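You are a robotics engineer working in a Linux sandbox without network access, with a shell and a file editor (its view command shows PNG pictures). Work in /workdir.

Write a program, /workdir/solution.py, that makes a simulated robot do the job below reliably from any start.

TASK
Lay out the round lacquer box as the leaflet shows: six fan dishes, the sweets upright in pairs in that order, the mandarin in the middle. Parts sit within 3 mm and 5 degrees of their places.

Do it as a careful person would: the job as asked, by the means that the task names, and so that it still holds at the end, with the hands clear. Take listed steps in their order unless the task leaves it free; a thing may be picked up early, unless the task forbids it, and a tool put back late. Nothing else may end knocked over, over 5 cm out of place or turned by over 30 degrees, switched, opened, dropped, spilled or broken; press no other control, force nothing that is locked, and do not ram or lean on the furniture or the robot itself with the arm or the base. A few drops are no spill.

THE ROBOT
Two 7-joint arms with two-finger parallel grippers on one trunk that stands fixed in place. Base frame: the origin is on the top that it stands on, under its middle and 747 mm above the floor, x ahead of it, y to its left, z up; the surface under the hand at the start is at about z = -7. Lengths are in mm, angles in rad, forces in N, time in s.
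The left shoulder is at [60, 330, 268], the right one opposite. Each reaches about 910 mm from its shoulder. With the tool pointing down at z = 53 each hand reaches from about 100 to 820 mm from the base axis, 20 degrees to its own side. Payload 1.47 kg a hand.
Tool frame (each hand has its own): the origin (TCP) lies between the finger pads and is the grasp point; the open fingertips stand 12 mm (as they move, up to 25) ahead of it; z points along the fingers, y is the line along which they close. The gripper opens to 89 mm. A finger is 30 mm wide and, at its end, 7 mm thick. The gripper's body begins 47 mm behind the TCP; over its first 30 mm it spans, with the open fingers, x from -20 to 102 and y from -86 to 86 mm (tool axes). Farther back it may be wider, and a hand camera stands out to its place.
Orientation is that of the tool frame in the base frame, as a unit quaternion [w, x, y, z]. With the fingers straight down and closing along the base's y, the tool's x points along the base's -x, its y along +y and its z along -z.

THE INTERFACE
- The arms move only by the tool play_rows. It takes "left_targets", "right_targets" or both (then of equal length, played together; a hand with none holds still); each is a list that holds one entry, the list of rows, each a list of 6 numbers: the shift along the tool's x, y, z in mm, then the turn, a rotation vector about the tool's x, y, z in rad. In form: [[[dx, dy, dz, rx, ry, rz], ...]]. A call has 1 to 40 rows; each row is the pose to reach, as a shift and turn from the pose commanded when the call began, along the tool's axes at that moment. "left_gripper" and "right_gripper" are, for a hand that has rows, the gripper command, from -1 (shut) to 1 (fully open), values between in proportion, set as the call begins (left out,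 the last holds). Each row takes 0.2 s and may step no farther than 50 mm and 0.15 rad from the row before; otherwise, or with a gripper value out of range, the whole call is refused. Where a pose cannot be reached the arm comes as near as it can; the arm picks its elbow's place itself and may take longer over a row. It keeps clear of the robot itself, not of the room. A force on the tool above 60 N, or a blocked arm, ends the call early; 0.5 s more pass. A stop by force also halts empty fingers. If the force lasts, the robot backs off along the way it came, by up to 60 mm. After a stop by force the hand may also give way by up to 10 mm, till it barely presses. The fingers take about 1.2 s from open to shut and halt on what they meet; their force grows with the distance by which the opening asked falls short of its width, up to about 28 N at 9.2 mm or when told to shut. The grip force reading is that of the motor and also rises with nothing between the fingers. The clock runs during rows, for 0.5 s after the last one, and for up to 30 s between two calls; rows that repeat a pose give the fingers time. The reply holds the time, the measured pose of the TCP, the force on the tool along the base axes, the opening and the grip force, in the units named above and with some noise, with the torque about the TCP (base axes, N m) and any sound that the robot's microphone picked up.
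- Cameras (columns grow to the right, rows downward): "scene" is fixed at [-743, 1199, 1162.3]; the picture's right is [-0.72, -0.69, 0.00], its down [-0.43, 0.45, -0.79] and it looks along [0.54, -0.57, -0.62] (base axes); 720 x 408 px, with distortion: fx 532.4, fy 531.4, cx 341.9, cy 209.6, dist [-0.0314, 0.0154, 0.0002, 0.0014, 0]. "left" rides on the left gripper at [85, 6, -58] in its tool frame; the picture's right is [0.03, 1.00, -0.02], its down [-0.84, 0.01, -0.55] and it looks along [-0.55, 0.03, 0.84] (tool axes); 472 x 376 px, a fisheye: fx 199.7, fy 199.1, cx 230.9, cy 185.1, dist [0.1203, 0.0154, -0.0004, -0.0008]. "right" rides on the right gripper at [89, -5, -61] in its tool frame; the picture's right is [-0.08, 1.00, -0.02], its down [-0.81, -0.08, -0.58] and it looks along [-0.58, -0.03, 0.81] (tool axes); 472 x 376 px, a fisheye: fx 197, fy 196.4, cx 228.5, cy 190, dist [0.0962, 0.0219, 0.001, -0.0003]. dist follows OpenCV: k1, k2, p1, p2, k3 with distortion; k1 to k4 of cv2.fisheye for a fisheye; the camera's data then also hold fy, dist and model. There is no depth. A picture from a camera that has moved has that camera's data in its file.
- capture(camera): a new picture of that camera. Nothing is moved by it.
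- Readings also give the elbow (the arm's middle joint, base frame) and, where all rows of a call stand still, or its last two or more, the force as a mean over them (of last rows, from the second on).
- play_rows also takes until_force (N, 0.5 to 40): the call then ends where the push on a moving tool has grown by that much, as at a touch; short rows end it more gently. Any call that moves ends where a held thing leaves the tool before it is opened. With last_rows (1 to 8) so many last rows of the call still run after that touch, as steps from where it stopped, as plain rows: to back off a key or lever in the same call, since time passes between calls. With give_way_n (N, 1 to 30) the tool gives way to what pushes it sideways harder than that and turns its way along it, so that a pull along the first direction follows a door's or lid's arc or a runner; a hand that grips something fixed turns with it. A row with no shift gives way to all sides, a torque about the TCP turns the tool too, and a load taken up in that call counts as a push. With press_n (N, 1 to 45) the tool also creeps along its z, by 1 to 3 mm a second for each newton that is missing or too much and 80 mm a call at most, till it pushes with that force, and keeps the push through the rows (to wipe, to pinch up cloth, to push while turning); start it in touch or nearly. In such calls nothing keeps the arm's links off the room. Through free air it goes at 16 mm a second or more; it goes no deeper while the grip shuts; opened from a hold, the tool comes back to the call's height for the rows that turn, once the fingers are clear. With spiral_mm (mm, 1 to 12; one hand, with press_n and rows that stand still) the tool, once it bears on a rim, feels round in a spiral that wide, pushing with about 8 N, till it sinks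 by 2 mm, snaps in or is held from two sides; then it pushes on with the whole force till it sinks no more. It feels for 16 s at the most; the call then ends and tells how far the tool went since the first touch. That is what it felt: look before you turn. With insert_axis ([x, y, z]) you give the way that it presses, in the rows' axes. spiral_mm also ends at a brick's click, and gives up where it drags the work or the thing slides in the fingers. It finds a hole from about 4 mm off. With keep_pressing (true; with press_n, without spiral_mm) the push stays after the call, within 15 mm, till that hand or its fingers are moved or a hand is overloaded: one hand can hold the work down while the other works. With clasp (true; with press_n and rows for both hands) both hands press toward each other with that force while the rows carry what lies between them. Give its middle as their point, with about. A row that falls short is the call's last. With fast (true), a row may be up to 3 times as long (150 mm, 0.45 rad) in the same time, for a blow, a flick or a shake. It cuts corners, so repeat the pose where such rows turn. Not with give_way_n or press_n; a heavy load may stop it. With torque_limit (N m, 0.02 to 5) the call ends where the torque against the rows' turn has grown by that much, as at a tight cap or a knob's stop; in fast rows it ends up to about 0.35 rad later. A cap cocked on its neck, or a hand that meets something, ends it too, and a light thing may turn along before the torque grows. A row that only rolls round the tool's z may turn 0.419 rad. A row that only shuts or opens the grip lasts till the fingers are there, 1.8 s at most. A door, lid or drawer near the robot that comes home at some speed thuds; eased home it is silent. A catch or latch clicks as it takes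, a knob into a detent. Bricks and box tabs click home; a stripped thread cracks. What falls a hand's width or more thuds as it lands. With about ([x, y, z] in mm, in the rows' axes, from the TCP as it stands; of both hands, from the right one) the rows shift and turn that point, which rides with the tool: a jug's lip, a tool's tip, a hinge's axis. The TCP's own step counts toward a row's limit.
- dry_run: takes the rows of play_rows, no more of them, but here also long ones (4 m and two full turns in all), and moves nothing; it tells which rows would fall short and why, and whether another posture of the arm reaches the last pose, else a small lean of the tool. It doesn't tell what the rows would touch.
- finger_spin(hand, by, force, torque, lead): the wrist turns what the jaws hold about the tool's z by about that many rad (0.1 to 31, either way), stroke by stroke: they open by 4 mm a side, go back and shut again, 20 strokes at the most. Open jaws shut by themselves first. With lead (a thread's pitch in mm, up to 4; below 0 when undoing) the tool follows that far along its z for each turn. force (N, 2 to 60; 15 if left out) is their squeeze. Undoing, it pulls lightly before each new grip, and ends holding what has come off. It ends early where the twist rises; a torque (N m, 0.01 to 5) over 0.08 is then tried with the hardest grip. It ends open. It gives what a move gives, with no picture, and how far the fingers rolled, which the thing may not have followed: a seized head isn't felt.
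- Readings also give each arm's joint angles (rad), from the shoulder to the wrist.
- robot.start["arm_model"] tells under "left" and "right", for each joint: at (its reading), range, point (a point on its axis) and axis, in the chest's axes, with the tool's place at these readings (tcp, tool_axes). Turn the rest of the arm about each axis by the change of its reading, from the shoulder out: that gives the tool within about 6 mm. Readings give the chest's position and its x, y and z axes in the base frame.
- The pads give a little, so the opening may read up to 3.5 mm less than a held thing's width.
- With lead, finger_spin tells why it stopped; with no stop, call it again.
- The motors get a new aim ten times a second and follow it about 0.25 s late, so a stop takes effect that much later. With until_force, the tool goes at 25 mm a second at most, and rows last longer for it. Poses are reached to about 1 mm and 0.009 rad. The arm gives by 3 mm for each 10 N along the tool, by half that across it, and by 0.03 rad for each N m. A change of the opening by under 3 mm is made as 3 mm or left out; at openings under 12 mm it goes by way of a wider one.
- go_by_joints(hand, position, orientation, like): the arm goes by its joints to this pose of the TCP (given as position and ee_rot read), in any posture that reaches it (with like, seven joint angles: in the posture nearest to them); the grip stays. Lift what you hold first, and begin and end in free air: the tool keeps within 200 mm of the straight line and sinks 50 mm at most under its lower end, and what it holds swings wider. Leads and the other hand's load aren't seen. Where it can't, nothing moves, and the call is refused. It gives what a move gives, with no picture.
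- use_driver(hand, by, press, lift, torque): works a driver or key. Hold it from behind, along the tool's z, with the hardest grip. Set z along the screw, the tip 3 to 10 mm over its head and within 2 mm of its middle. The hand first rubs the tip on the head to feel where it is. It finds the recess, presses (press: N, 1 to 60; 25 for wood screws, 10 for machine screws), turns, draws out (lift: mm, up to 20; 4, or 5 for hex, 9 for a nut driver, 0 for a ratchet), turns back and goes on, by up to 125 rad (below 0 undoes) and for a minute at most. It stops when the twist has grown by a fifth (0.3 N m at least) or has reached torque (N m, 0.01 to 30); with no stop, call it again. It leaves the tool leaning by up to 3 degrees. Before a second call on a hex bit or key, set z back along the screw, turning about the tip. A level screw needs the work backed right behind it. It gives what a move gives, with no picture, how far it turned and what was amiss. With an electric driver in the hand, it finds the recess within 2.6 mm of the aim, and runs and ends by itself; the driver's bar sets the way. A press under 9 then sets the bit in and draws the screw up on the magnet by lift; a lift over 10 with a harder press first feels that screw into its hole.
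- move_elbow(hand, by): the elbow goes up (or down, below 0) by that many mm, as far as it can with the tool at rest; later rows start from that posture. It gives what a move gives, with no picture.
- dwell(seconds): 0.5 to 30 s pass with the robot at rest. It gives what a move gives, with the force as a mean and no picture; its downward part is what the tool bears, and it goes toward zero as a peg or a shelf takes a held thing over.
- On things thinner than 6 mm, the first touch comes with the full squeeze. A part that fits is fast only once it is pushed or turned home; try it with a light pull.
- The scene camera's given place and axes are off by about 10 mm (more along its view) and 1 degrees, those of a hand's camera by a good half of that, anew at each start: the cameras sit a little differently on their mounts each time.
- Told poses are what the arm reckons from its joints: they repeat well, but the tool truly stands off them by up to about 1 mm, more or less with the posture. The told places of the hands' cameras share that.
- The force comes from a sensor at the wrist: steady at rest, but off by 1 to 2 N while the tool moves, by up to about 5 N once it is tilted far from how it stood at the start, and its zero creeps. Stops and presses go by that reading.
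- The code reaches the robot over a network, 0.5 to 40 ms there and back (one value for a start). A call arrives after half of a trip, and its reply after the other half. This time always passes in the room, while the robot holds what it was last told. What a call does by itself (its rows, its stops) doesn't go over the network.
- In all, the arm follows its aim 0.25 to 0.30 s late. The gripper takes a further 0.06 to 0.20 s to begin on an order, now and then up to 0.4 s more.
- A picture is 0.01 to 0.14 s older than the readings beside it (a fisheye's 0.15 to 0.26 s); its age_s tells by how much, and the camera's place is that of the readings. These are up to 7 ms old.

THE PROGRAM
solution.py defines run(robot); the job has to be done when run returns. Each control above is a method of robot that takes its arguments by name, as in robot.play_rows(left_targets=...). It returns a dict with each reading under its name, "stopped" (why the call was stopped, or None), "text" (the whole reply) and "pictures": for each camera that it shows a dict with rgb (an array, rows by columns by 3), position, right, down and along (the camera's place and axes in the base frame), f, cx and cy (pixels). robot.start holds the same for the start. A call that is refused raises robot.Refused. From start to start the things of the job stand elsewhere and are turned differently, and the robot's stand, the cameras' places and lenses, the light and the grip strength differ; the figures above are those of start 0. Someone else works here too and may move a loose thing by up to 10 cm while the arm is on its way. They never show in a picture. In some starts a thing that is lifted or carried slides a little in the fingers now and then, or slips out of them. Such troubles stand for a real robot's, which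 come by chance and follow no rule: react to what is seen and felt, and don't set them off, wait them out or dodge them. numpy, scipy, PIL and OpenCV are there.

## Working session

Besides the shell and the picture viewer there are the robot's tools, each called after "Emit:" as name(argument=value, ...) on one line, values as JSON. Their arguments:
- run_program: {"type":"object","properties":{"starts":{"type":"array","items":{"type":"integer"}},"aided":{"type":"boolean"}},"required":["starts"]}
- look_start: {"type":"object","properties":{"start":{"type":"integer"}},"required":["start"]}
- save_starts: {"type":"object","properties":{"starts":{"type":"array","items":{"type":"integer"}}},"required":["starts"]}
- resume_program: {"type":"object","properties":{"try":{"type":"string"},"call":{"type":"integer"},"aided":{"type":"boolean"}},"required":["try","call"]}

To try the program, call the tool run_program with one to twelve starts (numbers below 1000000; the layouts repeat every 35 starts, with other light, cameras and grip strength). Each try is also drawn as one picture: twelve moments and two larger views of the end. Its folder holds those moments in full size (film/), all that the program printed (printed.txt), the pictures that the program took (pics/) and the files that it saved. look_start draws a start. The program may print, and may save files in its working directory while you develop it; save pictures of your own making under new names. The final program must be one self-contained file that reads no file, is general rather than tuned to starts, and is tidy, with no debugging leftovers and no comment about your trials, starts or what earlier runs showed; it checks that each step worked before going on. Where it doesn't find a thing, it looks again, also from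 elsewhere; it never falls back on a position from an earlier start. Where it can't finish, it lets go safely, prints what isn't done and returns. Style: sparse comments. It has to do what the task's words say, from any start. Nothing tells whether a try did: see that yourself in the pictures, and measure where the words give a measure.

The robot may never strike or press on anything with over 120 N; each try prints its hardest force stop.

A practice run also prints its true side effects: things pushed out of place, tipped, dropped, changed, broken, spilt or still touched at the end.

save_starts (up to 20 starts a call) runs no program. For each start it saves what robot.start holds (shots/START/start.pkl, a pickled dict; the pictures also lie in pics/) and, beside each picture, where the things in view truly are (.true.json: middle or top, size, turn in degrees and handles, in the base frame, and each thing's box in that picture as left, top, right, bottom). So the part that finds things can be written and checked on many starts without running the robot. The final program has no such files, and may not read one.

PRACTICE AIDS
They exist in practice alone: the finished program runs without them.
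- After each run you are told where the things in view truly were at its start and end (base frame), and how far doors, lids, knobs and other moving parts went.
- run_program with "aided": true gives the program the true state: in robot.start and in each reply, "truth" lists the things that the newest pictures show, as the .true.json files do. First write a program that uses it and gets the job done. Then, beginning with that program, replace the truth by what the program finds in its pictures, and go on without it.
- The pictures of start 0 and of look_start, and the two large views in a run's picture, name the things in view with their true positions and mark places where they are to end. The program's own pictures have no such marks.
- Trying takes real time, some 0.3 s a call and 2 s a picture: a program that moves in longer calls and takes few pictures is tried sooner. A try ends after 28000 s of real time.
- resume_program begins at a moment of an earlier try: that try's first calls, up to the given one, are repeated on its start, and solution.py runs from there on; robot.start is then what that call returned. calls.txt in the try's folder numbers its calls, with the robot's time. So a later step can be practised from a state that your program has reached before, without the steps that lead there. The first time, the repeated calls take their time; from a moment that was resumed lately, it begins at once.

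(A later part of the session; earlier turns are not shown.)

```bash
cd /workdir && cat src/d_find.py src/e_hand.py
```

```text
CELL = 4.0
TABLE_LOW, TABLE_HIGH = np.array([-100.0, -1100.0]), np.array([800.0, 900.0])


def level_grid(height, low=TABLE_LOW, high=TABLE_HIGH, step=CELL):
    return lattice(np.arange(low[0], high[0], step), np.arange(low[1], high[1], step), [height])[:, :, 0]


def on_map(table_map, points):
    cells = np.moveaxis((points[..., :2] - TABLE_LOW) / CELL, -1, 0)
    return ndimage.map_coordinates(table_map, cells.reshape(2, -1), order=1).reshape(cells.shape[1:])


def blur(image, sigma):
    return cv2.GaussianBlur(image.astype(np.float32), (0, 0), sigma)


def patch(reach):
    steps = np.arange(-reach, reach + 1)
    return lattice(steps, steps, [0])[:, :, 0]


def mean_over(image, weights):
    return cv2.filter2D(image.astype(np.float32), -1, (weights / weights.sum()).astype(np.float32))


def summits(score, apart, least):
    """The cells at which a score peaks, best first."""
    tops = cv2.dilate(score, (span(patch(apart)) <= apart).astype(np.uint8))
    return sorted(map(tuple, np.argwhere((score == tops) & (score > least))), key=lambda cell: -score[cell])


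def find_box(views, scale=1.0):
    """Where the table shows a red rim with a red middle, or None."""
    grid = level_grid(0.7 * BOX_HEIGHT)
    red = weight = 0
    for view in views:
        trust = view.sees(grid) * view.steepness(grid) ** 6
        red, weight = red + trust * (view.sample(view.chroma, grid)[..., 0] > 0.7), weight + trust
    red, radius = red / (weight + 0.003), span(patch(40)) * CELL / scale
    score = mean_over(red, radius < 42) + mean_over(red, abs(radius - 113) < 5) - 2 * mean_over(red, abs(radius - 135) < 9)
    cells = summits(score, 30, 0.6)
    return grid[cells[0]] * [1, 1, 0] if cells else None


def box_spots(views, box, lines):
    """The places near its old one at which the lines of the box stand out most."""
    grid, votes = level_grid(0, box.at - 130, box.at + 130, 2.5), 0
    points, across, _ = posed_lines(*lines[:2], 0, box.yaw, box.scale)
    for view, (point, normal, tint) in product(views, list(zip(points, across, lines[2]))[::2]):
        left, middle, right = (view.sample(view.rgb, grid + point + k * normal) @ tint for k in (-4, 0, 4))
        votes = votes + np.clip(middle - np.maximum(left, right), 0, 15)
    return [grid[cell] for cell in summits(blur(votes, 0.7), 6, 0)[:3]]


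def wood_chroma(views, box):
    around = box.at + np.array([140, 160, 180, 200])[:, None, None] * box.scale * CIRCLE
    seen = np.concatenate([view.sample(view.chroma, around)[view.sees(around)] for view in views])[:, :2]
    stray = span(seen - np.median(seen, 0))
    return np.median(seen[stray <= np.median(stray)], 0)


def unlike_wood(difference):
    """Wood in the shade is darker and more yellow, which counts for little."""
    paler, pinker, lighter = np.moveaxis(turned(difference, -2.05), -1, 0)
    return np.hypot(np.maximum(paler, -paler / 3), pinker) + 0.2 * excess(lighter - 0.1) + excess(-0.6 - lighter)


def against_wood(view, grid):
    """The picture laid flat: its colour less that of the wood nearby, and how far to trust it."""
    trust = view.sees(grid) * excess(view.steepness(grid)) ** 6
    colour = view.colour(grid)
    coarse = blur(colour, 1)[::2, ::2]
    wood = coarse * [0, 0, 1]
    for _ in range(10):
        bare = ndimage.binary_erosion((trust[::2, ::2] > 0.002) & (unlike_wood(coarse - wood) < 0.065))[..., None]
        wood = blur(coarse * bare, 10) / (blur(bare, 10)[..., None] + [0.002, 0.002, 1e-5])
        wood = (blur(coarse * bare, 3) + 0.03 * wood) / (blur(bare, 3)[..., None] + 0.03)
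    return colour - cv2.resize(wood, colour.shape[1::-1]), trust


def wood_seen(views, grid):
    """Where each view shows wood, and where they do on the whole."""
    differences, trusts = zip(*(against_wood(view, grid) for view in views))
    woods = unlike_wood(np.array(differences)) < 0.11
    return woods, ((woods * trusts).sum(0) + 6e-5) / (sum(trusts) + 1e-4)


def largest_patch(mask):
    patches, _ = ndimage.label(ndimage.binary_opening(mask, span(patch(2)) <= 2))
    return patches == np.bincount(patches[patches > 0], minlength=2).argmax()


def find_tray(views, box):
    """The largest patch near the box that has wood along four square sides, or None."""
    grid = level_grid(TRAY_HEIGHT * box.scale)
    wood = wood_seen(views, grid)[1]
    wood[(span(grid - box.at) < BOX_RADIUS * box.scale + 4) | (stand_gap(grid * [1, 1, 0]) < 6)] = 0.6
    depth = CELL * ndimage.distance_transform_edt(~largest_patch(wood > 0.5))
    steps, best = np.arange(40.0, 230), (1.6, None)
    for cell in summits(blur(depth, 5) * (depth < 135) * (span(grid - box.at) < 550), 25, 55):
        for yaw in np.radians(np.arange(-45, 45, 0.75)):
            lines = turned(lattice(steps, np.arange(-72, 73, 6), [0])[:, :, 0], yaw + np.pi / 2 * np.arange(4)[:, None, None])
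            shares = on_map(wood, grid[cell] + lines).mean(2)
            edges = shares[:, 6:] - np.maximum.accumulate(shares, 1)[:, :-6]
            if edges.max(1).sum() > best[0] and edges.max(1).min() > 0.15:
                ahead, behind = steps[edges.argmax(1) + 3].reshape(2, 2)
                at = grid[cell] * [1, 1, 0] + turned(np.r_[ahead - behind, 0] / 2, yaw)
                best = edges.max(1).sum(), Tray(at, yaw, box.scale, (ahead + behind) / 2)
    return best[1]


def height_limit(ground):
    """How high things can be that hide the table: wide ones are boards that lean back, the others are small."""
    row = np.arange(len(ground))[:, None]
    front, back = np.maximum.accumulate(ground * row), np.logical_or.accumulate(ground[::-1])[::-1]
    hidden = ~ground & (front > 0)
    board = ndimage.binary_dilation(ndimage.binary_opening(hidden, np.ones((1, 50))), iterations=12, mask=hidden)
    radius = CELL * ndimage.maximum_filter(ndimage.distance_transform_edt(hidden & back), 13)
    return np.where(board, 12 + 1.9 * CELL * (row - front), np.clip(4.5 * radius - 10, 0, 115) * hidden)


class Room:
    """Distances from whatever else stands about. Space is free where a view sees table or set through it."""
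    STEP, TOP = 8.0, 296.0

    def __init__(self, views, covered):
        table = level_grid(0)
        (woods, wood), covered = wood_seen(views, table), covered(table, 12)
        ground = largest_patch((wood > 0.5) | covered)
        grid = level_grid(0, step=self.STEP)[:, :, None] + np.arange(0, self.TOP, self.STEP)[:, None] * UP
        taken = grid[..., 2] < on_map(height_limit(ground), grid)
        for view, wood in zip(views, woods):
            bare = (wood & ground | covered) & view.sees(table)
            behind = view.position + (grid - view.position) * view.position[2] / (view.position[2] - grid[..., 2:])
            taken &= on_map(bare.astype(np.float32), behind) < 0.8
        self.field = self.STEP * (ndimage.distance_transform_edt(~taken) - ndimage.distance_transform_edt(taken))

    def gap(self, points):
        cells = (points - np.r_[TABLE_LOW, 0]).reshape(-1, 3).T / self.STEP
        gap = ndimage.map_coordinates(self.field, cells, order=1, mode="nearest").reshape(points.shape[:-1])
        return np.maximum(gap, points[..., 2] - self.TOP)


def find_dishes(views, scale, covered, wanted):
    """Fan-shaped white patches with wood or known things all round them, where `wanted` holds; best first."""
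    grid = level_grid(0.6 * DISH_HEIGHT * scale)
    colours, trusts = map(np.array, zip(*(against_wood(view, grid) for view in views)))
    whites = np.clip((colours[..., 1] - colours[..., 0]) / 0.16, 0, 1) * (colours[..., 0] < 0.1)
    maps = np.array([np.where(colours[..., 2] > -0.45, whites, 0.2), np.clip(unlike_wood(colours) / 0.1 - 0.3, 0, 1)])
    white, other = ((maps * trusts ** 1.5).sum(1) + 1e-4) / ((trusts ** 1.5).sum(0) + 3e-4) * ~covered(grid)
    yaws, scores = np.radians(np.arange(0, 360, 6)), []
    for yaw in yaws:
        distance = dish_distance(turned(patch(24) * CELL / scale, -yaw))
        scores.append(mean_over(white, np.clip(-distance - 1, 0, 4)) - mean_over(other, np.clip(distance, 0, 4) * excess(26 - distance)))
    scores, dishes = np.dstack(scores), []
    for cell in summits(scores.max(2) * wanted(grid), 12, 0.4)[:8]:
        near = tuple(slice(max(index - 5, 0), index + 6) for index in cell)
        by_yaw, fits = scores[near].max((0, 1)), []
        for k in np.flatnonzero((by_yaw == ndimage.maximum_filter(by_yaw, 7, mode="wrap")) & (by_yaw > by_yaw.max() - 0.1)):
            guess = Thing("dish", grid[near].reshape(-1, 3)[scores[near][..., k].argmax()] * [1, 1, 0], scale, yaws[k])
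            dish, share = fit_dish(best_views(views, guess.at), guess, reaches=(9, 6, 4, 3))
            fits.append(replace(dish if share > 0.3 else guess, belief=by_yaw[k] + 0.3 * share))
        dishes.append(max(fits, key=lambda dish: dish.belief))
    return sorted(dishes, key=lambda dish: -dish.belief)


def round_spots(views, shape, scale, low, high, wanted):
    """Places at which something of this shape's size stands out all round, best first."""
    grid = level_grid(scale * (shape.waist + 2), low, high, scale * shape.radius / 6)
    total = weight = 0
    for view in views:
        flat = blur(view.colour(grid) * [1, 1, 0.5], 1)
        sides = []
        for out in CIRCLE[::6, :2]:
            inner, outer = (np.roll(flat, np.round(k * out).astype(int), (0, 1)) for k in (3.6, 8))
            sides.append(np.linalg.norm(inner - outer, axis=-1))
        trust = ndimage.minimum_filter(view.sees(grid), 11) * view.steepness(grid) ** 6
        total, weight = total + trust * np.sort(sides, 0)[1:5].mean(0), weight + trust
    score = blur(total / (weight + 0.01), 1) * wanted(grid).astype(np.float32)
    return [grid[cell] * [1, 1, 0] for cell in summits(score, 9, 0.035)[:40]]


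def colours_of(views, thing):
    """The colour of a round thing and that of its background."""
    own, behind, weights = [], [], []
    for view in views:
        points, normals, _ = silhouette(thing, view)
        middle = thing.at + points.mean(0)
        inside = middle + np.array([0.2, 0.45, 0.65])[:, None, None] * (points - points.mean(0))
        inside, around = inside[view.sees(inside)], thing.at + points + 7 * normals
        around = view.colour(around[view.sees(around)]) if view.sees(around).sum() > 5 else None
        if len(inside) > 40 and around is not None:
            own.append(view.colour(inside).mean(0))
            behind.append(np.median(around[around[:, 2] >= np.median(around[:, 2])], 0))
            weights.append(view.worth(middle) + 1e-6)
    if not weights:
        return np.full((2, 3), 9.0)
    return np.average([own, behind], 1, weights)


def colour_misfit(views, thing, white):
    """How far, in tolerances, a thing's colour is from that of its kind."""
    (own, behind), (mean, stray) = colours_of(views, thing), COLOURS[thing.kind]
    if span(behind[:2] - white) > 0.1:
        behind = np.r_[white, behind[2] + 0.15 if span(behind) < 0.3 else own[2] - mean[2]]
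    return np.linalg.norm((own - behind - mean) / stray)


def contrast(views, thing):
    """The step in colour across a round thing's outline."""
    steps = [np.zeros((1, 3))]
    for view in views:
        points, normals, _ = silhouette(thing, view)
        inner, outer = thing.at + points - 2 * normals, thing.at + points + 2 * normals
        steps.append((view.colour(inner) - view.colour(outer))[view.sees(outer)])
    return np.linalg.norm(np.median(np.concatenate(steps), 0) * [1, 1, 0.4])


def find_rounds(views, kinds, scale, around, reach, floor, wanted):
    """For each spot that may be one of these kinds: the thing of each kind as it fits there."""
    shapes = {Thing(kind, around, scale).shape: kind for kind in kinds}
    found = []
    for spot in round_spots(views, next(iter(shapes)), scale, around[:2] - reach, around[:2] + reach, wanted):
        fits = {shape: fit_round(best_views(views, spot), Thing(kind, spot + floor(spot) * UP, scale))
                for shape, kind in shapes.items()}
        if max(share for _, share in fits.values()) > 0.68:
            fits = [fits[Thing(kind, spot, scale).shape] for kind in kinds]
            found.append([replace(thing, kind=kind, belief=share) for kind, (thing, share) in zip(kinds, fits)])
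    return found


def name_rounds(views, found, white):
    """Share the kinds out among the spots, by colour and outline."""
    if not found:
        return []
    costs = np.array([[colour_misfit(best_views(views, thing.at), thing, white) + 4 * (1 - thing.belief)
                       for thing in fits] for fits in found])
    pairs = zip(*optimize.linear_sum_assignment(np.minimum(costs, 5)))
    return [found[spot][kind] for spot, kind in pairs if costs[spot, kind] < 5]


SHOULDER = np.array([60.0, 330.0, 268.0])
FULLY_OPEN = 88.7
HIGH = 330.0


def tool_axes(yaw, tilt):
    yaw, tilt = np.broadcast_arrays(yaw, tilt)
    out, c, s = unit(yaw), np.cos(tilt)[..., None], np.sin(tilt)[..., None]
    return np.stack([s * UP - c * out, np.cross(UP, out), -s * out - c * UP], -1)


def raised(poses, by):
    return poses + np.asarray(by, float)[..., None] * [0, 0, 1, 0, 0]


def at_height(poses, height):
    return raised(poses, height - poses[..., 2])


class Hand:
    """One arm. Rows count from the pose last commanded, so that pose is tracked as `aim`."""

    def __init__(self, robot, name):
        self.robot, self.name = robot, name
        self.side = 1 if name == "left" else -1
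        self.base = SHOULDER * [1, self.side, 0]
        self.table, self.wood, self.mount_error = -5.0, np.zeros(2), np.zeros(6)
        self.stalled = False
        self.read(robot.start)
        self.aim, self.aim_axes = self.position, self.axes
        position, axes = camera_place(robot.start["pictures"][name])
        self.mount = self.axes.T @ (position - self.position), self.axes.T @ axes
        self.rest = self.overhead(1.1, 400)

    def read(self, reply):
        self.position, self.force, self.joints, turn = (
            np.array(reply[f"{self.name}_{key}"], float) for key in ("position", "force", "joint angles", "ee_rot"))
        self.axes = Rotation.from_quat(np.roll(turn, -1)).as_matrix()
        self.opening = reply[f"{self.name}_width"]
        self.clamps = reply[f"{self.name}_finger_force"] > 8 and self.opening > 1.5
        return reply["stopped"]

    @property
    def pose(self):
        wrist = np.pi + self.side * self.joints[6]
        roll = wrist + wrapped(bearing(self.aim_axes[:, 1]) - np.pi / 2 - bearing(self.aim - self.base) - wrist)
        return np.r_[self.aim - self.table * UP, roll, np.arctan2(self.aim_axes[2, 0], -self.aim_axes[2, 2])]

    @property
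    def contorted(self):
        return self.stalled or abs(self.joints[2]) > 1.4 or abs(self.joints[4]) > 1.5 or self.joints[5] < 0

    def yaw(self, poses):
        return bearing(poses[..., :3] - self.base) + poses[..., 3]

    def frame(self, poses):
        return tool_axes(self.yaw(poses), poses[..., 4])

    def carried(self, poses, points):
        """Where points of the tool frame are at each pose."""
        return poses[..., None, :3] + points @ np.swapaxes(self.frame(poses), -1, -2)

    def poses(self, places, yaws, tilt):
        rolls = (yaws - bearing(places - self.base)) % (2 * np.pi)
        return np.concatenate([places, np.stack(np.broadcast_arrays(rolls, tilt), -1)], -1)

    def to_polar(self, poses):
        offset = poses[..., :3] - self.base
        return np.concatenate([np.stack([span(offset), bearing(offset)], -1), poses[..., 2:]], -1)

    def from_polar(self, polar):
        return np.concatenate([(self.base + polar[..., :1] * unit(polar[..., 1]))[..., :2], polar[..., 2:]], -1)

    def overhead(self, outward, radius):
        return self.from_polar(np.array([radius, self.side * outward, HIGH, np.pi, 0.25]))

    def between(self, start, end, shares):
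        """Poses on the way from start to end, which bends round the arm's base."""
        start, end = self.to_polar(start)[..., None, :], self.to_polar(end)[..., None, :]
        return self.from_polar(start + np.reshape(shares, (-1, 1)) * (end - start))

    def effort(self, start, end, step=45.0):
        """How many rows the way takes at full speed."""
        start, end = self.to_polar(start), self.to_polar(end)
        out, round_, up, roll, tilt = np.moveaxis(end - start, -1, 0)
        length = np.sqrt(out ** 2 + (round_ * np.maximum(start[..., 0], end[..., 0])) ** 2 + up ** 2)
        return np.maximum(length / step, np.hypot(round_ + roll, tilt) / 0.13)

    def strain(self, poses):
        """A cost that grows as the arm folds up, stretches out or runs out of roll."""
        flange = poses[..., :3] - 247 * self.frame(poses)[..., 2] - self.base - SHOULDER * UP
        reach = np.hypot(span(flange) - 76, flange[..., 2])
        return ((excess(215 - span(flange)) / 20) ** 2 + (excess(146 - reach) / 5) ** 2 + (excess(reach - 600) / 20) ** 2
                + (excess(np.abs(poses[..., 3] - np.pi) - 2.85) / 0.07) ** 2)

    def rows(self, poses):
        """Poses as rows, with turns that run on smoothly beyond half a circle."""
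        shifts = (poses[:, :3] + self.table * UP - self.aim) @ self.aim_axes
        turns = np.r_[np.zeros((1, 3)), Rotation.from_matrix(self.aim_axes.T @ self.frame(poses)).as_rotvec()]
        for before, turn in zip(turns, turns[1:]):
            turn += 2 * np.pi * normalised(turn) * round((before - turn) @ normalised(turn) / (2 * np.pi))
        return np.c_[shifts, turns[1:]]

    def targets(self, rows):
        return {f"{self.name}_targets": [rows.tolist()]}

    def out_of_reach(self, path):
        """The first pose on a path that the arm would not reach, or None."""
        legs = [(a, b, self.effort(a, b)) for a, b in zip([self.pose] + path, path) if self.effort(a, b) > 0.01]
        stride = max(3.0, sum(effort for _, _, effort in legs) / (40 - len(legs)))
        poses = [self.between(a, b, np.linspace(0, 1, int(effort / stride) + 2)[1:]) for a, b, effort in legs]
        poses = np.concatenate(poses or [[self.pose]])
        rows = self.rows(poses)
        within_a_turn = np.logical_and.accumulate(np.linalg.norm(rows[:, 3:], axis=1) < 5.4)
        short = re.search(r"fall short: row (\d+)", self.robot.dry_run(**self.targets(rows[within_a_turn]))["text"])
        return poses[int(short[1]) - 1] if short else None

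    def move(self, goal, step=45.0, **guard):
        """Ease over to a pose. Returns why the arm did not get there, or None."""
        effort = self.effort(self.pose, goal, step)
        if effort > 22:
            return self.move(self.between(self.pose, goal, 0.5)[0], step, **guard) or self.move(goal, step, **guard)
        rows = np.arange(int(effort) + 3) + 0.5
        speeds = np.minimum(2, np.minimum(rows, rows[::-1]))
        poses = self.between(self.pose, goal, np.r_[np.cumsum(speeds) / speeds.sum(), 1])
        reply = self.robot.play_rows(**self.targets(self.rows(poses)), **guard)
        stopped = self.read(reply)
        self.aim, self.aim_axes = goal[:3] + self.table * UP, self.frame(goal)
        miss, twist = self.position - self.aim, Rotation.from_matrix(self.aim_axes.T @ self.axes).as_rotvec()
        if not stopped and np.linalg.norm(np.r_[miss, 100 * twist]) > (2.5 if "out of reach" in reply["text"] else 12):
            stopped, self.stalled = "the arm fell short", True
        trust = 1.0 if stopped else 0.4 if step <= 15 else 0.15
        self.aim, self.aim_axes = self.aim + trust * miss, self.aim_axes @ Rotation.from_rotvec(trust * twist).as_matrix()
        return stopped

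    def follow(self, path, step=45.0):
        for start, goal in zip([self.pose] + path, path):
            stopped = self.effort(start, goal, 15.0) > 0.02 and self.move(goal, step)
            if stopped:
                raise Trouble(stopped)

    def lower(self, goal, step, force=3.0):
        """Feel the way straight down to a pose. Returns how far above it the hand was stopped twice."""
        touch = np.inf
        while self.move(goal, step, until_force=force):
            self.aim, self.aim_axes = np.r_[goal[:2], self.position[2]], self.frame(goal)
            if touch - self.position[2] < 1:
                break
            touch = self.position[2]
        return self.position[2] - self.table - goal[2]

    def wait(self, **order):
        return self.read(self.robot.play_rows(**self.targets(np.zeros((2, 6))), **order))

    def open_to(self, opening):
        self.wait(**{f"{self.name}_gripper": float(np.clip(2 * opening / FULLY_OPEN - 1, -1, 1))})

    def settle_at(self, opening):
        """Set the jaws and wait till they are at rest: they bounce on soft things."""
        self.open_to(opening)
        for _ in range(5):
            before = self.opening
            if not self.wait() and abs(self.opening - before) < 0.5:
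                break

    def straighten(self):
        """Bring the elbow back over the line from the shoulder to the hand."""
        pose, self.stalled = self.to_polar(self.pose), False
        like = [-self.side * pose[1], -0.4, 0.0, 2.2, 0.0, 1.2, self.side * (pose[3] - np.pi)]
        turn = np.roll(Rotation.from_matrix(self.aim_axes).as_quat(), 1)
        self.read(self.robot.go_by_joints(hand=self.name, position=self.aim.tolist(), orientation=turn.tolist(),
                                          like=np.array(like).tolist()))

    def look(self):
        return View(self.robot.capture(camera=self.name)["pictures"][self.name], self)
```

```bash
cd /workdir && cat src/f_scene.py src/g_plan.py
```

```text
class Scene:
    """What is known of the table: the box, the parts of the set, and the room around them."""

    def __init__(self):
        self.box = self.first_yaw = self.room = self.tray = None
        self.white = np.array([-0.15, 0.2])
        self.things = []

    def placed(self, key):
        return next((thing for thing in self.things if thing.place == key), None)

    def loose(self, kind):
        return [thing for thing in self.things if thing.kind == kind and thing.place is None]

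    def dishes_in_box(self):
        return [thing for thing in self.things if thing.kind == "dish" and thing.place is not None]

    def unseen(self, kinds):
        """One entry for each part of these kinds whose whereabouts are not known."""
        known = [thing.kind for thing in self.things]
        return [kind for kind in kinds for _ in range(len(PLACES[kind]) - known.count(kind))]

    def parts(self, near, without=None, reach=190):
        return [thing for thing in self.things if thing is not without and span(thing.at - near) < reach]

    def bodies(self, near, without=None, reach=190):
        return [body for body in (self.box, self.tray) if body] + self.parts(near, without, reach)

    def tray_gap(self, points):
        return self.tray.level_gap(points) if self.tray else np.full(points.shape[:-1], 999.0)

    def set_gap(self, points, without=None):
        """Level distance from the box and the parts."""
        gap = span(points - self.box.at) - BOX_RADIUS * self.box.scale
        for thing in self.things:
            if thing is not without:
                gap = np.minimum(gap, thing.distance(points * [1, 1, 0] + (thing.at[2] + 2) * UP))
        return gap

    def covered(self, points, margin=0.0):
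        return np.min([self.set_gap(points), self.tray_gap(points), stand_gap(points * [1, 1, 0])], 0) < margin

    def floor(self, at):
        """The height at which a round thing stands at this place."""
        height = TRAY_FLOOR if self.tray_gap(at) < 0 else 0.0
        if span(at - self.box.at) < BOX_RADIUS * self.box.scale:
            height = BOX_FLOOR + DISH_FLOOR * (span(at - self.box.at) > DISH_INNER * self.box.scale)
        return height * self.box.scale

    def target(self, key):
        """A part in its place. A sweet's place lies halfway between what the box and its dish say."""
        target = self.box.place(key)
        dish = self.placed(key[:1]) if len(key) == 2 else None
        if dish:
            cell = self.box.place(key[:1])
            by_dish = dish.at + turned(target.at - cell.at, dish.yaw - cell.yaw)
            target.at[:2] = (target.at + by_dish)[:2] / 2
        return target

    def move_box(self, box):
        for thing in self.things:
            if span(thing.at - self.box.at) < BOX_RADIUS * box.scale:
                thing.at = box.at + turned(thing.at - self.box.at, box.yaw - self.box.yaw)
                thing.yaw += box.yaw - self.box.yaw
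        self.box = box

    def track_box(self, views, held=()):
        """Fit the box anew; False if it is not about where it was."""
        dishes = [dish for dish in self.dishes_in_box() if dish.place not in [thing.place for thing in held]]
        lines, past = box_lines(self.box, dishes), self.parts(self.box.at) + list(held)
        box, share = fit_box(views, self.box, lines, past)
        if share < 0.85:
            box, share = best_fit([(box, share + 0.02)] + seek_box(views, self.box, lines, (-6, -3, 0, 3, 6), past))
        if share > 0.6:
            self.move_box(box)
        return share > 0.6

    def locate_box(self, views):
        """Fit the box, also if it has been moved; its cells keep their numbers."""
        lines, fits = box_lines(self.box, self.dishes_in_box()), []
        for at in box_spots(views, self.box, lines):
            fits += seek_box(views, replace(self.box, at=at), lines, range(-24, 25, 4))
        box, share = best_fit(fits)
        if share > 0.5:
            self.move_box(box)
        return self.track_box(views)

    def track(self, views, thing):
        """Fit a part anew; False if it is not about where it was."""
        past = self.bodies(thing.at, thing, 130)
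        if thing.kind == "dish":
            fitted, share = fit_dish(views, thing, past, (3, 2) if thing.place else (8, 5, 3, 2.5))
            found = share > 0.65
        else:
            fitted, share = fit_round(views, thing, past)
            found = share > 0.58 and contrast(views, fitted) > 0.085 and colour_misfit(views, fitted, self.white) < 6
        if found:
            thing.at, thing.yaw = fitted.at, fitted.yaw
        return found

    def detect(self, views, kind, around, reach):
        """Forget the loose parts like `kind` around a place, and find them there afresh."""
        kinds, scale = SWEETS if kind in SWEETS else (kind,), self.box.scale
        self.things = [thing for thing in self.things
                       if thing.place is not None or thing.kind not in kinds or span(thing.at - around) > reach]
        kept = [thing.at for thing in self.things if kind == "dish" or thing.kind != "dish"]

        def wanted(points):
            apart = np.min([span(points - at) for at in kept] + [stand_gap(points + 20 * UP) + 15], 0)
            return (span(points - around) < reach + 10) & (apart > 22) & (self.room.gap(points + 140 * UP) > 0)

        missing = self.unseen(kinds)
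        if not missing:
            return
        if kind == "dish":
            found = find_dishes(views, scale, self.covered, wanted)[:len(missing)]
        else:
            spots = find_rounds(views, missing, scale, around, reach + 40, self.floor, wanted)
            if len(missing) > 6 and len(spots) > 6:
                self.white = np.median([colours_of(views, fits[0])[1, :2] for fits in spots[:10]], 0)
            found = name_rounds(views, spots, self.white)
        for thing in found:
            self.things.append(thing)
            thing.place = next((key for key in PLACES[thing.kind] if span(self.target(key).at - thing.at) < 8), None)


TILTS, BACK_TILTS = (0.0, 0.2, 0.35, 0.5, 0.65, 0.85), (-0.3, -0.45)
HOVER, CARRY = 60.0, 47.0
COST_LIMIT = 14.0
CRAMPED, VERY_CRAMPED = 3.0, 9.0


@dataclass(frozen=True, eq=False)
class Grasp:
    """How a part sits in the hand: its foot from the TCP and its yaw, both against the tool's yaw."""
    tilt: float
    offset: np.ndarray
    turn: float
    width: float
    tight: float
    loose: float
    cost: float

    def poses(self, hand, at, yaws):
        return hand.poses(at - turned(self.offset, yaws), yaws, self.tilt)

    def held(self, thing, tcp, yaw):
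        return replace(thing, at=tcp + turned(self.offset, yaw), yaw=yaw + self.turn)


@dataclass(eq=False)
class Move:
    cost: float
    hand: Hand
    thing: Thing
    grasp: Grasp
    opening: float
    pick: np.ndarray
    target: Thing
    put: np.ndarray
    is_push: bool = False

    def end_near(self, pose):
        return min(self.pick, self.put, key=lambda end: span(end - pose))


def tilt_cost(tilt):
    return 2 * tilt + 10 * excess(tilt - 0.6)


def round_grasps(thing, firmer=0.0):
    """Sweets are held near one end of the pads, which keeps the fingers off the side wall of their dish."""
    shape, scale = thing.shape, thing.scale
    width = shape.width * scale
    tight, loose = width - shape.squeeze - firmer, width + (8 if shape is MANDARIN else 1.1)
    for tilt in TILTS:
        for along in (0,) if shape is MANDARIN and tilt < 0.3 else (-9,) if tilt else (-8, 8):
            edge, rib = np.array([[along, 0, 0], [-RIB_HALF, 0, -RIB_START]] + tip_ahead(tight) * UP) @ tool_axes(0, tilt).T
            height = shape.grip_height * scale
            if shape is not MANDARIN:
                height = min(height, (DISH_HEIGHT - DISH_FLOOR) * scale - rib[2] + edge[2])
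            yield Grasp(tilt, edge - height * UP, 0.0, width, tight, loose, tilt_cost(tilt))


def push_grasps(sweet):
    """A sweet against one pad. A ball is pushed above its dish's rim, a cookie with the rib just over it."""
    scale, is_ball = sweet.scale, sweet.shape is BALL
    width = scale * (BALL_AT_RIM if is_ball else sweet.shape.width)
    lowest = [-PLATE_HALF, 0, 0] if is_ball else [-RIB_HALF, 0, -RIB_START]
    for tilt, opening, side in product(TILTS, (width + 8, 70 * scale, FULLY_OPEN), (-1, 1)):
        for along in (-11.5,) if tilt else (-8, 0, 8):
            points = [[along, side * (opening - width) / 2, 0], lowest] + tip_ahead(opening) * UP
            middle, low = points @ tool_axes(0, tilt).T
            offset = np.r_[middle[:2], low[2] - 0.5 - (DISH_HEIGHT - DISH_FLOOR) * scale]
            yield Grasp(tilt, offset, -side * np.pi / 2, opening, opening, opening, tilt_cost(tilt) + abs(along) / 30)


def dish_grasps(dish, to_box):
    """Across the dish, or else by one wall; on the way to the box, only by what will stand above it."""
    scale, deep = dish.scale, 9.0 if to_box else 13.0
    holds = [([-1.1, 0, DISH_HEIGHT], 0.0, 60.7, deep, 0.0)]
    holds += [(RIM_POINTS[k], bearing(RIM_NORMALS[k]), 5.0, depth, 3.5 if to_box else 2.0)
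              for k, depth in ((7, deep), (15, deep), (23, deep), (54, 12.0), (73, 12.0))]
    for (point, closing, width, depth, cost), tilt in product(holds, TILTS if to_box else TILTS + BACK_TILTS):
        slope, way = max(np.tan(abs(tilt)), 1e-6), np.copysign(1, tilt)
        to_middle = (scale * depth * slope - min(30 * np.cos(tilt), scale * depth / slope)) / 2
        on_rim = tool_axes(0, tilt) @ [-way * PLATE_HALF, 0, tip_ahead(scale * width - 2)] + [way * to_middle, 0, scale * depth]
        for turn in (np.pi / 2 - closing, -np.pi / 2 - closing):
            yield Grasp(tilt, on_rim - scale * turned(point, turn), turn, scale * width, scale * width - 10,
                        scale * width + 7, cost + 3 * abs(tilt) + 15 * excess(slope - depth / 30))


def shortfall(gaps, wanted, leeway):
    return (excess(wanted - gaps.min(-1)) / leeway) ** 2


def stretch(hand, at):
    """How far a place is outside the ring in which a hand can take any roll."""
    return excess(np.abs(span(at - hand.base) - 440) - 190) / 15


def finger_points(opening):
    return np.concatenate(gripper_parts(opening)[:2])


class Planner:
    """Chooses hand, grasp, place and route by one cost: strain on the arm and nearness to anything."""

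    def __init__(self, scene, hands):
        self.scene, self.hands = scene, hands
        self.failed, self.left_behind = [], []
        self.cramp_limit = VERY_CRAMPED

    def risk(self, hand, poses, opening, bodies=()):
        bulk = hand.carried(poses, hand_bulk(opening))
        return (hand.strain(poses) + shortfall(stand_gap(bulk, hand.side), 16, 6) + shortfall(bulk[..., 2], 25, 4)
                + shortfall(nearest_gap(bodies, bulk, 10.0), 10, 3) + shortfall(self.scene.room.gap(bulk), 20, 9))

    def finger_risk(self, hand, poses, opening, bodies, wanted, leeway):
        fingers = hand.carried(poses, finger_points(opening))
        gaps = np.minimum(nearest_gap(bodies, fingers, wanted), stand_gap(fingers))
        return shortfall(gaps, wanted, leeway) + shortfall(gaps, 0, 0.25) + shortfall(span(fingers - hand.base), 88, 4)

    @staticmethod
    def misgiving(hand, poses, failed, breadth=1.0):
        """A cost for poses like those that have already failed."""
        return sum(weight * np.exp(-(((poses - pose) / [20, 20, 60, 0.3, 0.1] / breadth) ** 2).sum(-1))
                   for other, pose, weight in failed if other is hand)

    def route(self, hand, start, goal, opening, level, load=None, without=None):
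        """Waypoints to a goal, at least as high as `level`, turning where there is room to."""
        a, b = hand.to_polar(start), hand.to_polar(goal)
        routes = []
        for lift in (0, 35, 80, 160, 230):
            up, over = (at_height(end, max(end[2], min(level + lift, HIGH))) for end in (a, b))
            routes.append([up, up, over, over])
            for share in (0.0, 0.5, 1.0):
                radius, azimuth = a[:2] + share * (b[:2] - a[:2])
                for via in (np.clip(radius, 280, 560), 260, 380, 500):
                    routes.append([up, np.r_[via, azimuth, up[2:]], np.r_[via, azimuth, over[2:]], over])
        routes = hand.from_polar(np.array([[a, *route, b] for route in routes]))
        points = finger_points(opening)[::8] if load is None else load
        bodies = self.scene.bodies(start[:3], without, 2000)
        lengths = hand.effort(routes[:, :-1], routes[:, 1:]).sum(1) / 20
        lengths += excess(routes[:, 1, 2] - level) / (300 if load is None else 80)

        def risk(poses):
            low = hand.carried(poses, points)
            gaps = np.minimum(nearest_gap(bodies, low, 5.0), stand_gap(low, hand.side) - 5)
            return self.risk(hand, poses, opening) + shortfall(gaps, 5, 1.5) + shortfall(self.scene.room.gap(low), 10, 6)

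        at_ends = risk(np.array([start, goal]))
        best, choice = np.inf, 0
        for index in np.argsort(lengths, kind="stable"):
            if lengths[index] < best:
                poses = hand.between(routes[index, :-1], routes[index, 1:], np.linspace(0, 1, 13)[1:]).reshape(-1, 5)
                excused = [cost * (span(poses - end) < 25) for cost, end in zip(at_ends, (start, goal))]
                cost = lengths[index] + excess(risk(poses) - np.maximum(*excused)).max()
                best, choice = min((best, choice), (cost, index))
        return list(routes[choice, 1:])

    def carry_route(self, hand, thing, grasp, start, put):
        level = CARRY * thing.scale - grasp.offset[2]
        outline = RIM_POINTS[::3] * [1, 1, 0] if thing.kind == "dish" else thing.shape.radius * CIRCLE[::6]
        load = (grasp.offset + thing.scale * turned(outline, grasp.turn)) @ tool_axes(0, grasp.tilt)
        start = at_height(start, max(level, start[2]))
        return [start] + self.route(hand, start, at_height(put, level), grasp.width, level, load, thing)

    def stands(self, hand, ideal):
        """Poses beside some ideal ones from which to take a picture, and their costs."""
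        shifts = np.concatenate([np.zeros((1, 3))] + [reach * CIRCLE[::9] for reach in (35, 80, 140, 210)])
        poses = ideal[:, None] + np.pad(shifts, ((0, 0), (0, 2)))
        costs = self.risk(hand, poses, FULLY_OPEN) + stretch(hand, poses[..., :3]) / 4 + span(shifts) / 60
        costs += shortfall(self.scene.room.gap(hand.carried(poses, lattice([-15, 15], [-50, 0, 50], [20]).reshape(-1, 3))), 10, 6)
        return poses.reshape(-1, 5), costs.ravel()

    def viewpoints(self, hand, at, height, turn):
        """Poses from which the hand's camera looks down on a place, past the fingers, and their costs."""
        yaws = turn + np.linspace(0, 2 * np.pi, 12, endpoint=False)
        ideal = hand.poses(at * [1, 1, 0] + height * UP - tool_axes(yaws, 0.3) @ hand.mount[0], yaws, 0.3)
        poses, costs = self.stands(hand, ideal)
        sights = normalised(at - hand.carried(poses, hand.mount[0][None])[:, 0])
        low_in_picture = (sights * (hand.frame(poses) @ hand.mount[1][:, 1])).sum(1)
        return poses, costs + (excess(low_in_picture + 0.1) / 0.06) ** 2

    def picks(self, hand, thing, grasp, yaws):
        """The poses at which a part can be taken, with the best opening for each and its cost."""
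        poses, bodies = grasp.poses(hand, thing.at, yaws), self.scene.bodies(thing.at, thing)
        openings = grasp.width + np.array([14, 8, 3])
        costs = np.array([self.finger_risk(hand, poses, opening, bodies, wanted, 1.2) + cost
                          for opening, wanted, cost in zip(openings, (3.0, 2.5, 0.5), (0, 0.4, 4))])
        cost = costs.min(0) + self.risk(hand, poses, openings[0], bodies) + self.misgiving(hand, poses, self.failed)
        return poses, openings[costs.argmin(0)], cost

    def puts(self, hand, thing, grasp, target):
        """The poses at which a part can be let go, and their costs."""
        bodies = self.scene.bodies(target.at, thing)
        if target.place and thing.kind != "dish":
            flips = [0, np.pi] if grasp.tilt else [np.pi * (grasp.offset[0] < 0)]
            flip, askew, inward, aside = lattice(flips, np.radians(np.arange(-16, 17, 4)), np.arange(0.5, 3.1, 0.5),
                                                 [0.4, 1.2]).reshape(-1, 4).T
            to_wall = target.yaw + target.place[1] * np.pi / 2
            at = target.at - inward[:, None] * unit(target.yaw) - aside[:, None] * unit(to_wall)
            poses = grasp.poses(hand, at, to_wall + askew + flip)
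            rib = tool_axes(0, grasp.tilt)[2] @ [-RIB_HALF, 0, tip_ahead(grasp.tight) - RIB_START]
            poses = at_height(poses, target.at[2] + (DISH_HEIGHT - DISH_FLOOR) * thing.scale - rib)
            cost = (self.finger_risk(hand, raised(poses, 2.5), grasp.tight, bodies, 2.5, 1.0) + 0.1 * inward ** 2
                    + self.finger_risk(hand, raised(poses, 1.5), grasp.loose, bodies, 1.0, 1.0) + 0.3 * aside ** 2)
        else:
            yaws = np.array([target.yaw - grasp.turn]) if target.place else np.radians(np.arange(0, 360, 30))
            poses = grasp.poses(hand, target.at, yaws)
            cost = self.finger_risk(hand, poses, grasp.loose, bodies, 1.0, 0.8)
        return poses, cost + self.risk(hand, poses, grasp.loose, bodies) + self.misgiving(hand, poses, self.failed)

    def push_poses(self, hand, sweet, grasp, target, yaws):
        """Where pushes begin and end, and how far from its target each leaves the sweet."""
        ways = unit(yaws + grasp.turn)
        ends = sweet.at + excess(ways @ (target.at - sweet.at))[..., None] * ways
        return grasp.poses(hand, sweet.at - (2.0 if sweet.shape is BALL else 1.0) * ways, yaws), grasp.poses(hand, ends, yaws), span(ends - target.at)

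    def pushes(self, sweet, target):
        """Ways to push a sweet that is in its dish nearer to its place."""
        moves, bodies, error = [], self.scene.bodies(sweet.at, sweet, 150), target.at - sweet.at
        for hand, grasp in product(self.hands, push_grasps(sweet)):
            yaws = bearing(error) - grasp.turn + np.radians(np.arange(-56, 57, 7))
            starts, ends, rests = self.push_poses(hand, sweet, grasp, target, yaws)
            useful = (rests < span(error) - 0.4) & (hand.strain(starts) < COST_LIMIT)
            if useful.any():
                starts, ends = starts[useful], ends[useful]
                costs = (grasp.cost + 5 * rests[useful] / span(error) + self.risk(hand, starts, grasp.loose, bodies)
                         + self.misgiving(hand, starts, self.failed) + hand.effort(hand.pose, starts) / 40)
                for poses, leeway in ((starts, 0.8), (ends, 1.2)):
                    costs += self.finger_risk(hand, raised(poses, 1.5), grasp.loose, bodies, 2.0, leeway)
                moves += [Move(cost, hand, sweet, grasp, grasp.loose, start, target, end, True)
                          for cost, start, end in zip(costs, starts, ends) if cost < COST_LIMIT]
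        return moves

    def cramp(self, at):
        """How awkward a place is for both hands."""
        nearest = min(span(at - hand.base) for hand in self.hands)
        return min(stretch(hand, at) for hand in self.hands) + excess(200 - nearest) / 10

    def handy_turn(self, keys):
        """The turn of the box that brings the first of these places to hand, and the next ones if it can."""
        box = self.scene.box

        def cost(turn):
            cramps = np.array([self.cramp(replace(box, yaw=box.yaw + turn).place(key).at) for key in keys])
            later = np.minimum(cramps / self.cramp_limit, 1) @ 0.7 ** np.arange(len(keys))
            return 2 * cramps[0] + 3 * later + 0.4 * (abs(turn) + abs(wrapped(box.yaw + turn - self.scene.first_yaw)))

        return min(np.radians([k for k in range(-120, 121, 15) if abs(k) > 15]), key=cost)

    def arc(self, hand, dish, grasp, turn):
        """The poses by which a dish takes the box round with it."""
        box, turns = self.scene.box, np.linspace(0, turn, int(abs(turn) / 0.3) + 2)
        way = grasp.poses(hand, box.at + turned(dish.at - box.at, turns), dish.yaw + turns - grasp.turn)
        way[:, 3] = np.unwrap(way[:, 3])
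        return way

    def box_turns(self, turn):
        """Ways to turn the box where it stands, with a dish for a handle, by preference an empty one."""
        scene, moves = self.scene, []
        for hand, dish in product(self.hands, scene.dishes_in_box()):
            for grasp in (grasp for grasp in dish_grasps(dish, True) if grasp.width > 20):
                way = self.arc(hand, dish, grasp, turn)
                _, (opening,), (cost,) = self.picks(hand, dish, grasp, np.array([dish.yaw - grasp.turn]))
                cost += (self.risk(hand, way, opening) + self.misgiving(hand, way, self.failed))[1:].max()
                cost += grasp.cost + len(scene.parts(dish.at, dish, 35))
                moves.append(Move(cost, hand, dish, grasp, opening, way[0], replace(dish, yaw=dish.yaw + turn), way[-1], True))
        return [move for move in moves if move.cost < COST_LIMIT]

    def spare_places(self, thing, targets):
        """Free spots, on the table or for a sweet on the tray, from where some hand can go on to the box."""
        scene, spots = self.scene, level_grid(0, step=12).reshape(-1, 3)
        room = {"dish": 75, "mandarin": 50}.get(thing.kind, 30)
        if thing.kind in SWEETS:
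            gaps = np.where(scene.tray_gap(spots) < -30, scene.set_gap(spots, thing), 0)
        else:
            gaps = np.min([scene.set_gap(spots, thing), scene.tray_gap(spots), stand_gap(spots), scene.room.gap(spots)], 0)

        onward = np.min([stretch(hand, spots) + min(stretch(hand, target.at) for target in targets)
                         for hand in self.hands], 0)
        costs = onward + excess(room - gaps) + span(spots - thing.at) / 200 + 99 * (span(spots - thing.at) < 25)
        places = []
        while len(places) < 5 and gaps[costs.argmin()] > room - 6:
            spot = spots[costs.argmin()]
            places.append(replace(thing, at=spot + scene.floor(spot) * UP, place=None))
            costs[span(spots - spot) < 50] = np.inf
        return places

    def moves(self, things, targets):
        """Ways to bring one of the parts to one of the targets."""
        moves = []
        for hand, thing in product(self.hands, things):
            is_dish = thing.kind == "dish"
            firmer = min(2, sum(span(thing.at - at) < 5 for at in self.left_behind))
            for grasp in dish_grasps(thing, targets[0].place) if is_dish else round_grasps(thing, firmer):
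                yaws = np.array([thing.yaw - grasp.turn]) if is_dish else np.radians(np.arange(0, 360, 7.5))
                yaws = yaws[hand.strain(grasp.poses(hand, thing.at, yaws)) < COST_LIMIT]
                if not len(yaws) or grasp.cost > COST_LIMIT:
                    continue
                picks, openings, pick_costs = self.picks(hand, thing, grasp, yaws)
                pick_costs += grasp.cost + hand.effort(hand.pose, picks) / 150 + span(thing.at - hand.base) / 1500
                for target in targets if pick_costs.min() < COST_LIMIT else []:
                    puts, put_costs = self.puts(hand, thing, grasp, target)
                    costs = pick_costs[:, None] + put_costs + hand.effort(picks[:, None], puts) / 80
                    moves += [Move(costs[k].min(), hand, thing, grasp, openings[k], picks[k], target, puts[costs[k].argmin()])
                              for k in np.argsort(costs.min(1))[:8]]
        return [move for move in moves if move.cost < COST_LIMIT]

    def plan(self, things, targets):
        """Moves to a target and, where these are all awkward, to a handier spot first."""
        moves = self.moves(things, targets)
        for thing in things if min((move.cost for move in moves), default=np.inf) > 5 else []:
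            for spare in self.spare_places(thing, targets):
                onward = [move.cost for move in self.moves([spare], targets)]
                if onward:
                    moves += [replace(move, cost=move.cost + min(onward) + 1) for move in self.moves([thing], [spare])]
        return moves

    def approach(self, hand, goal):
        return self.route(hand, hand.pose, goal, hand.opening, min(goal[2], 90)) if self.scene.room else [goal]

    def whole_way(self, move):
        carry = [] if move.is_push else self.carry_route(move.hand, move.thing, move.grasp, move.pick, move.put)
        return self.approach(move.hand, raised(move.pick, HOVER)) + [move.pick] + carry + [move.put]
```

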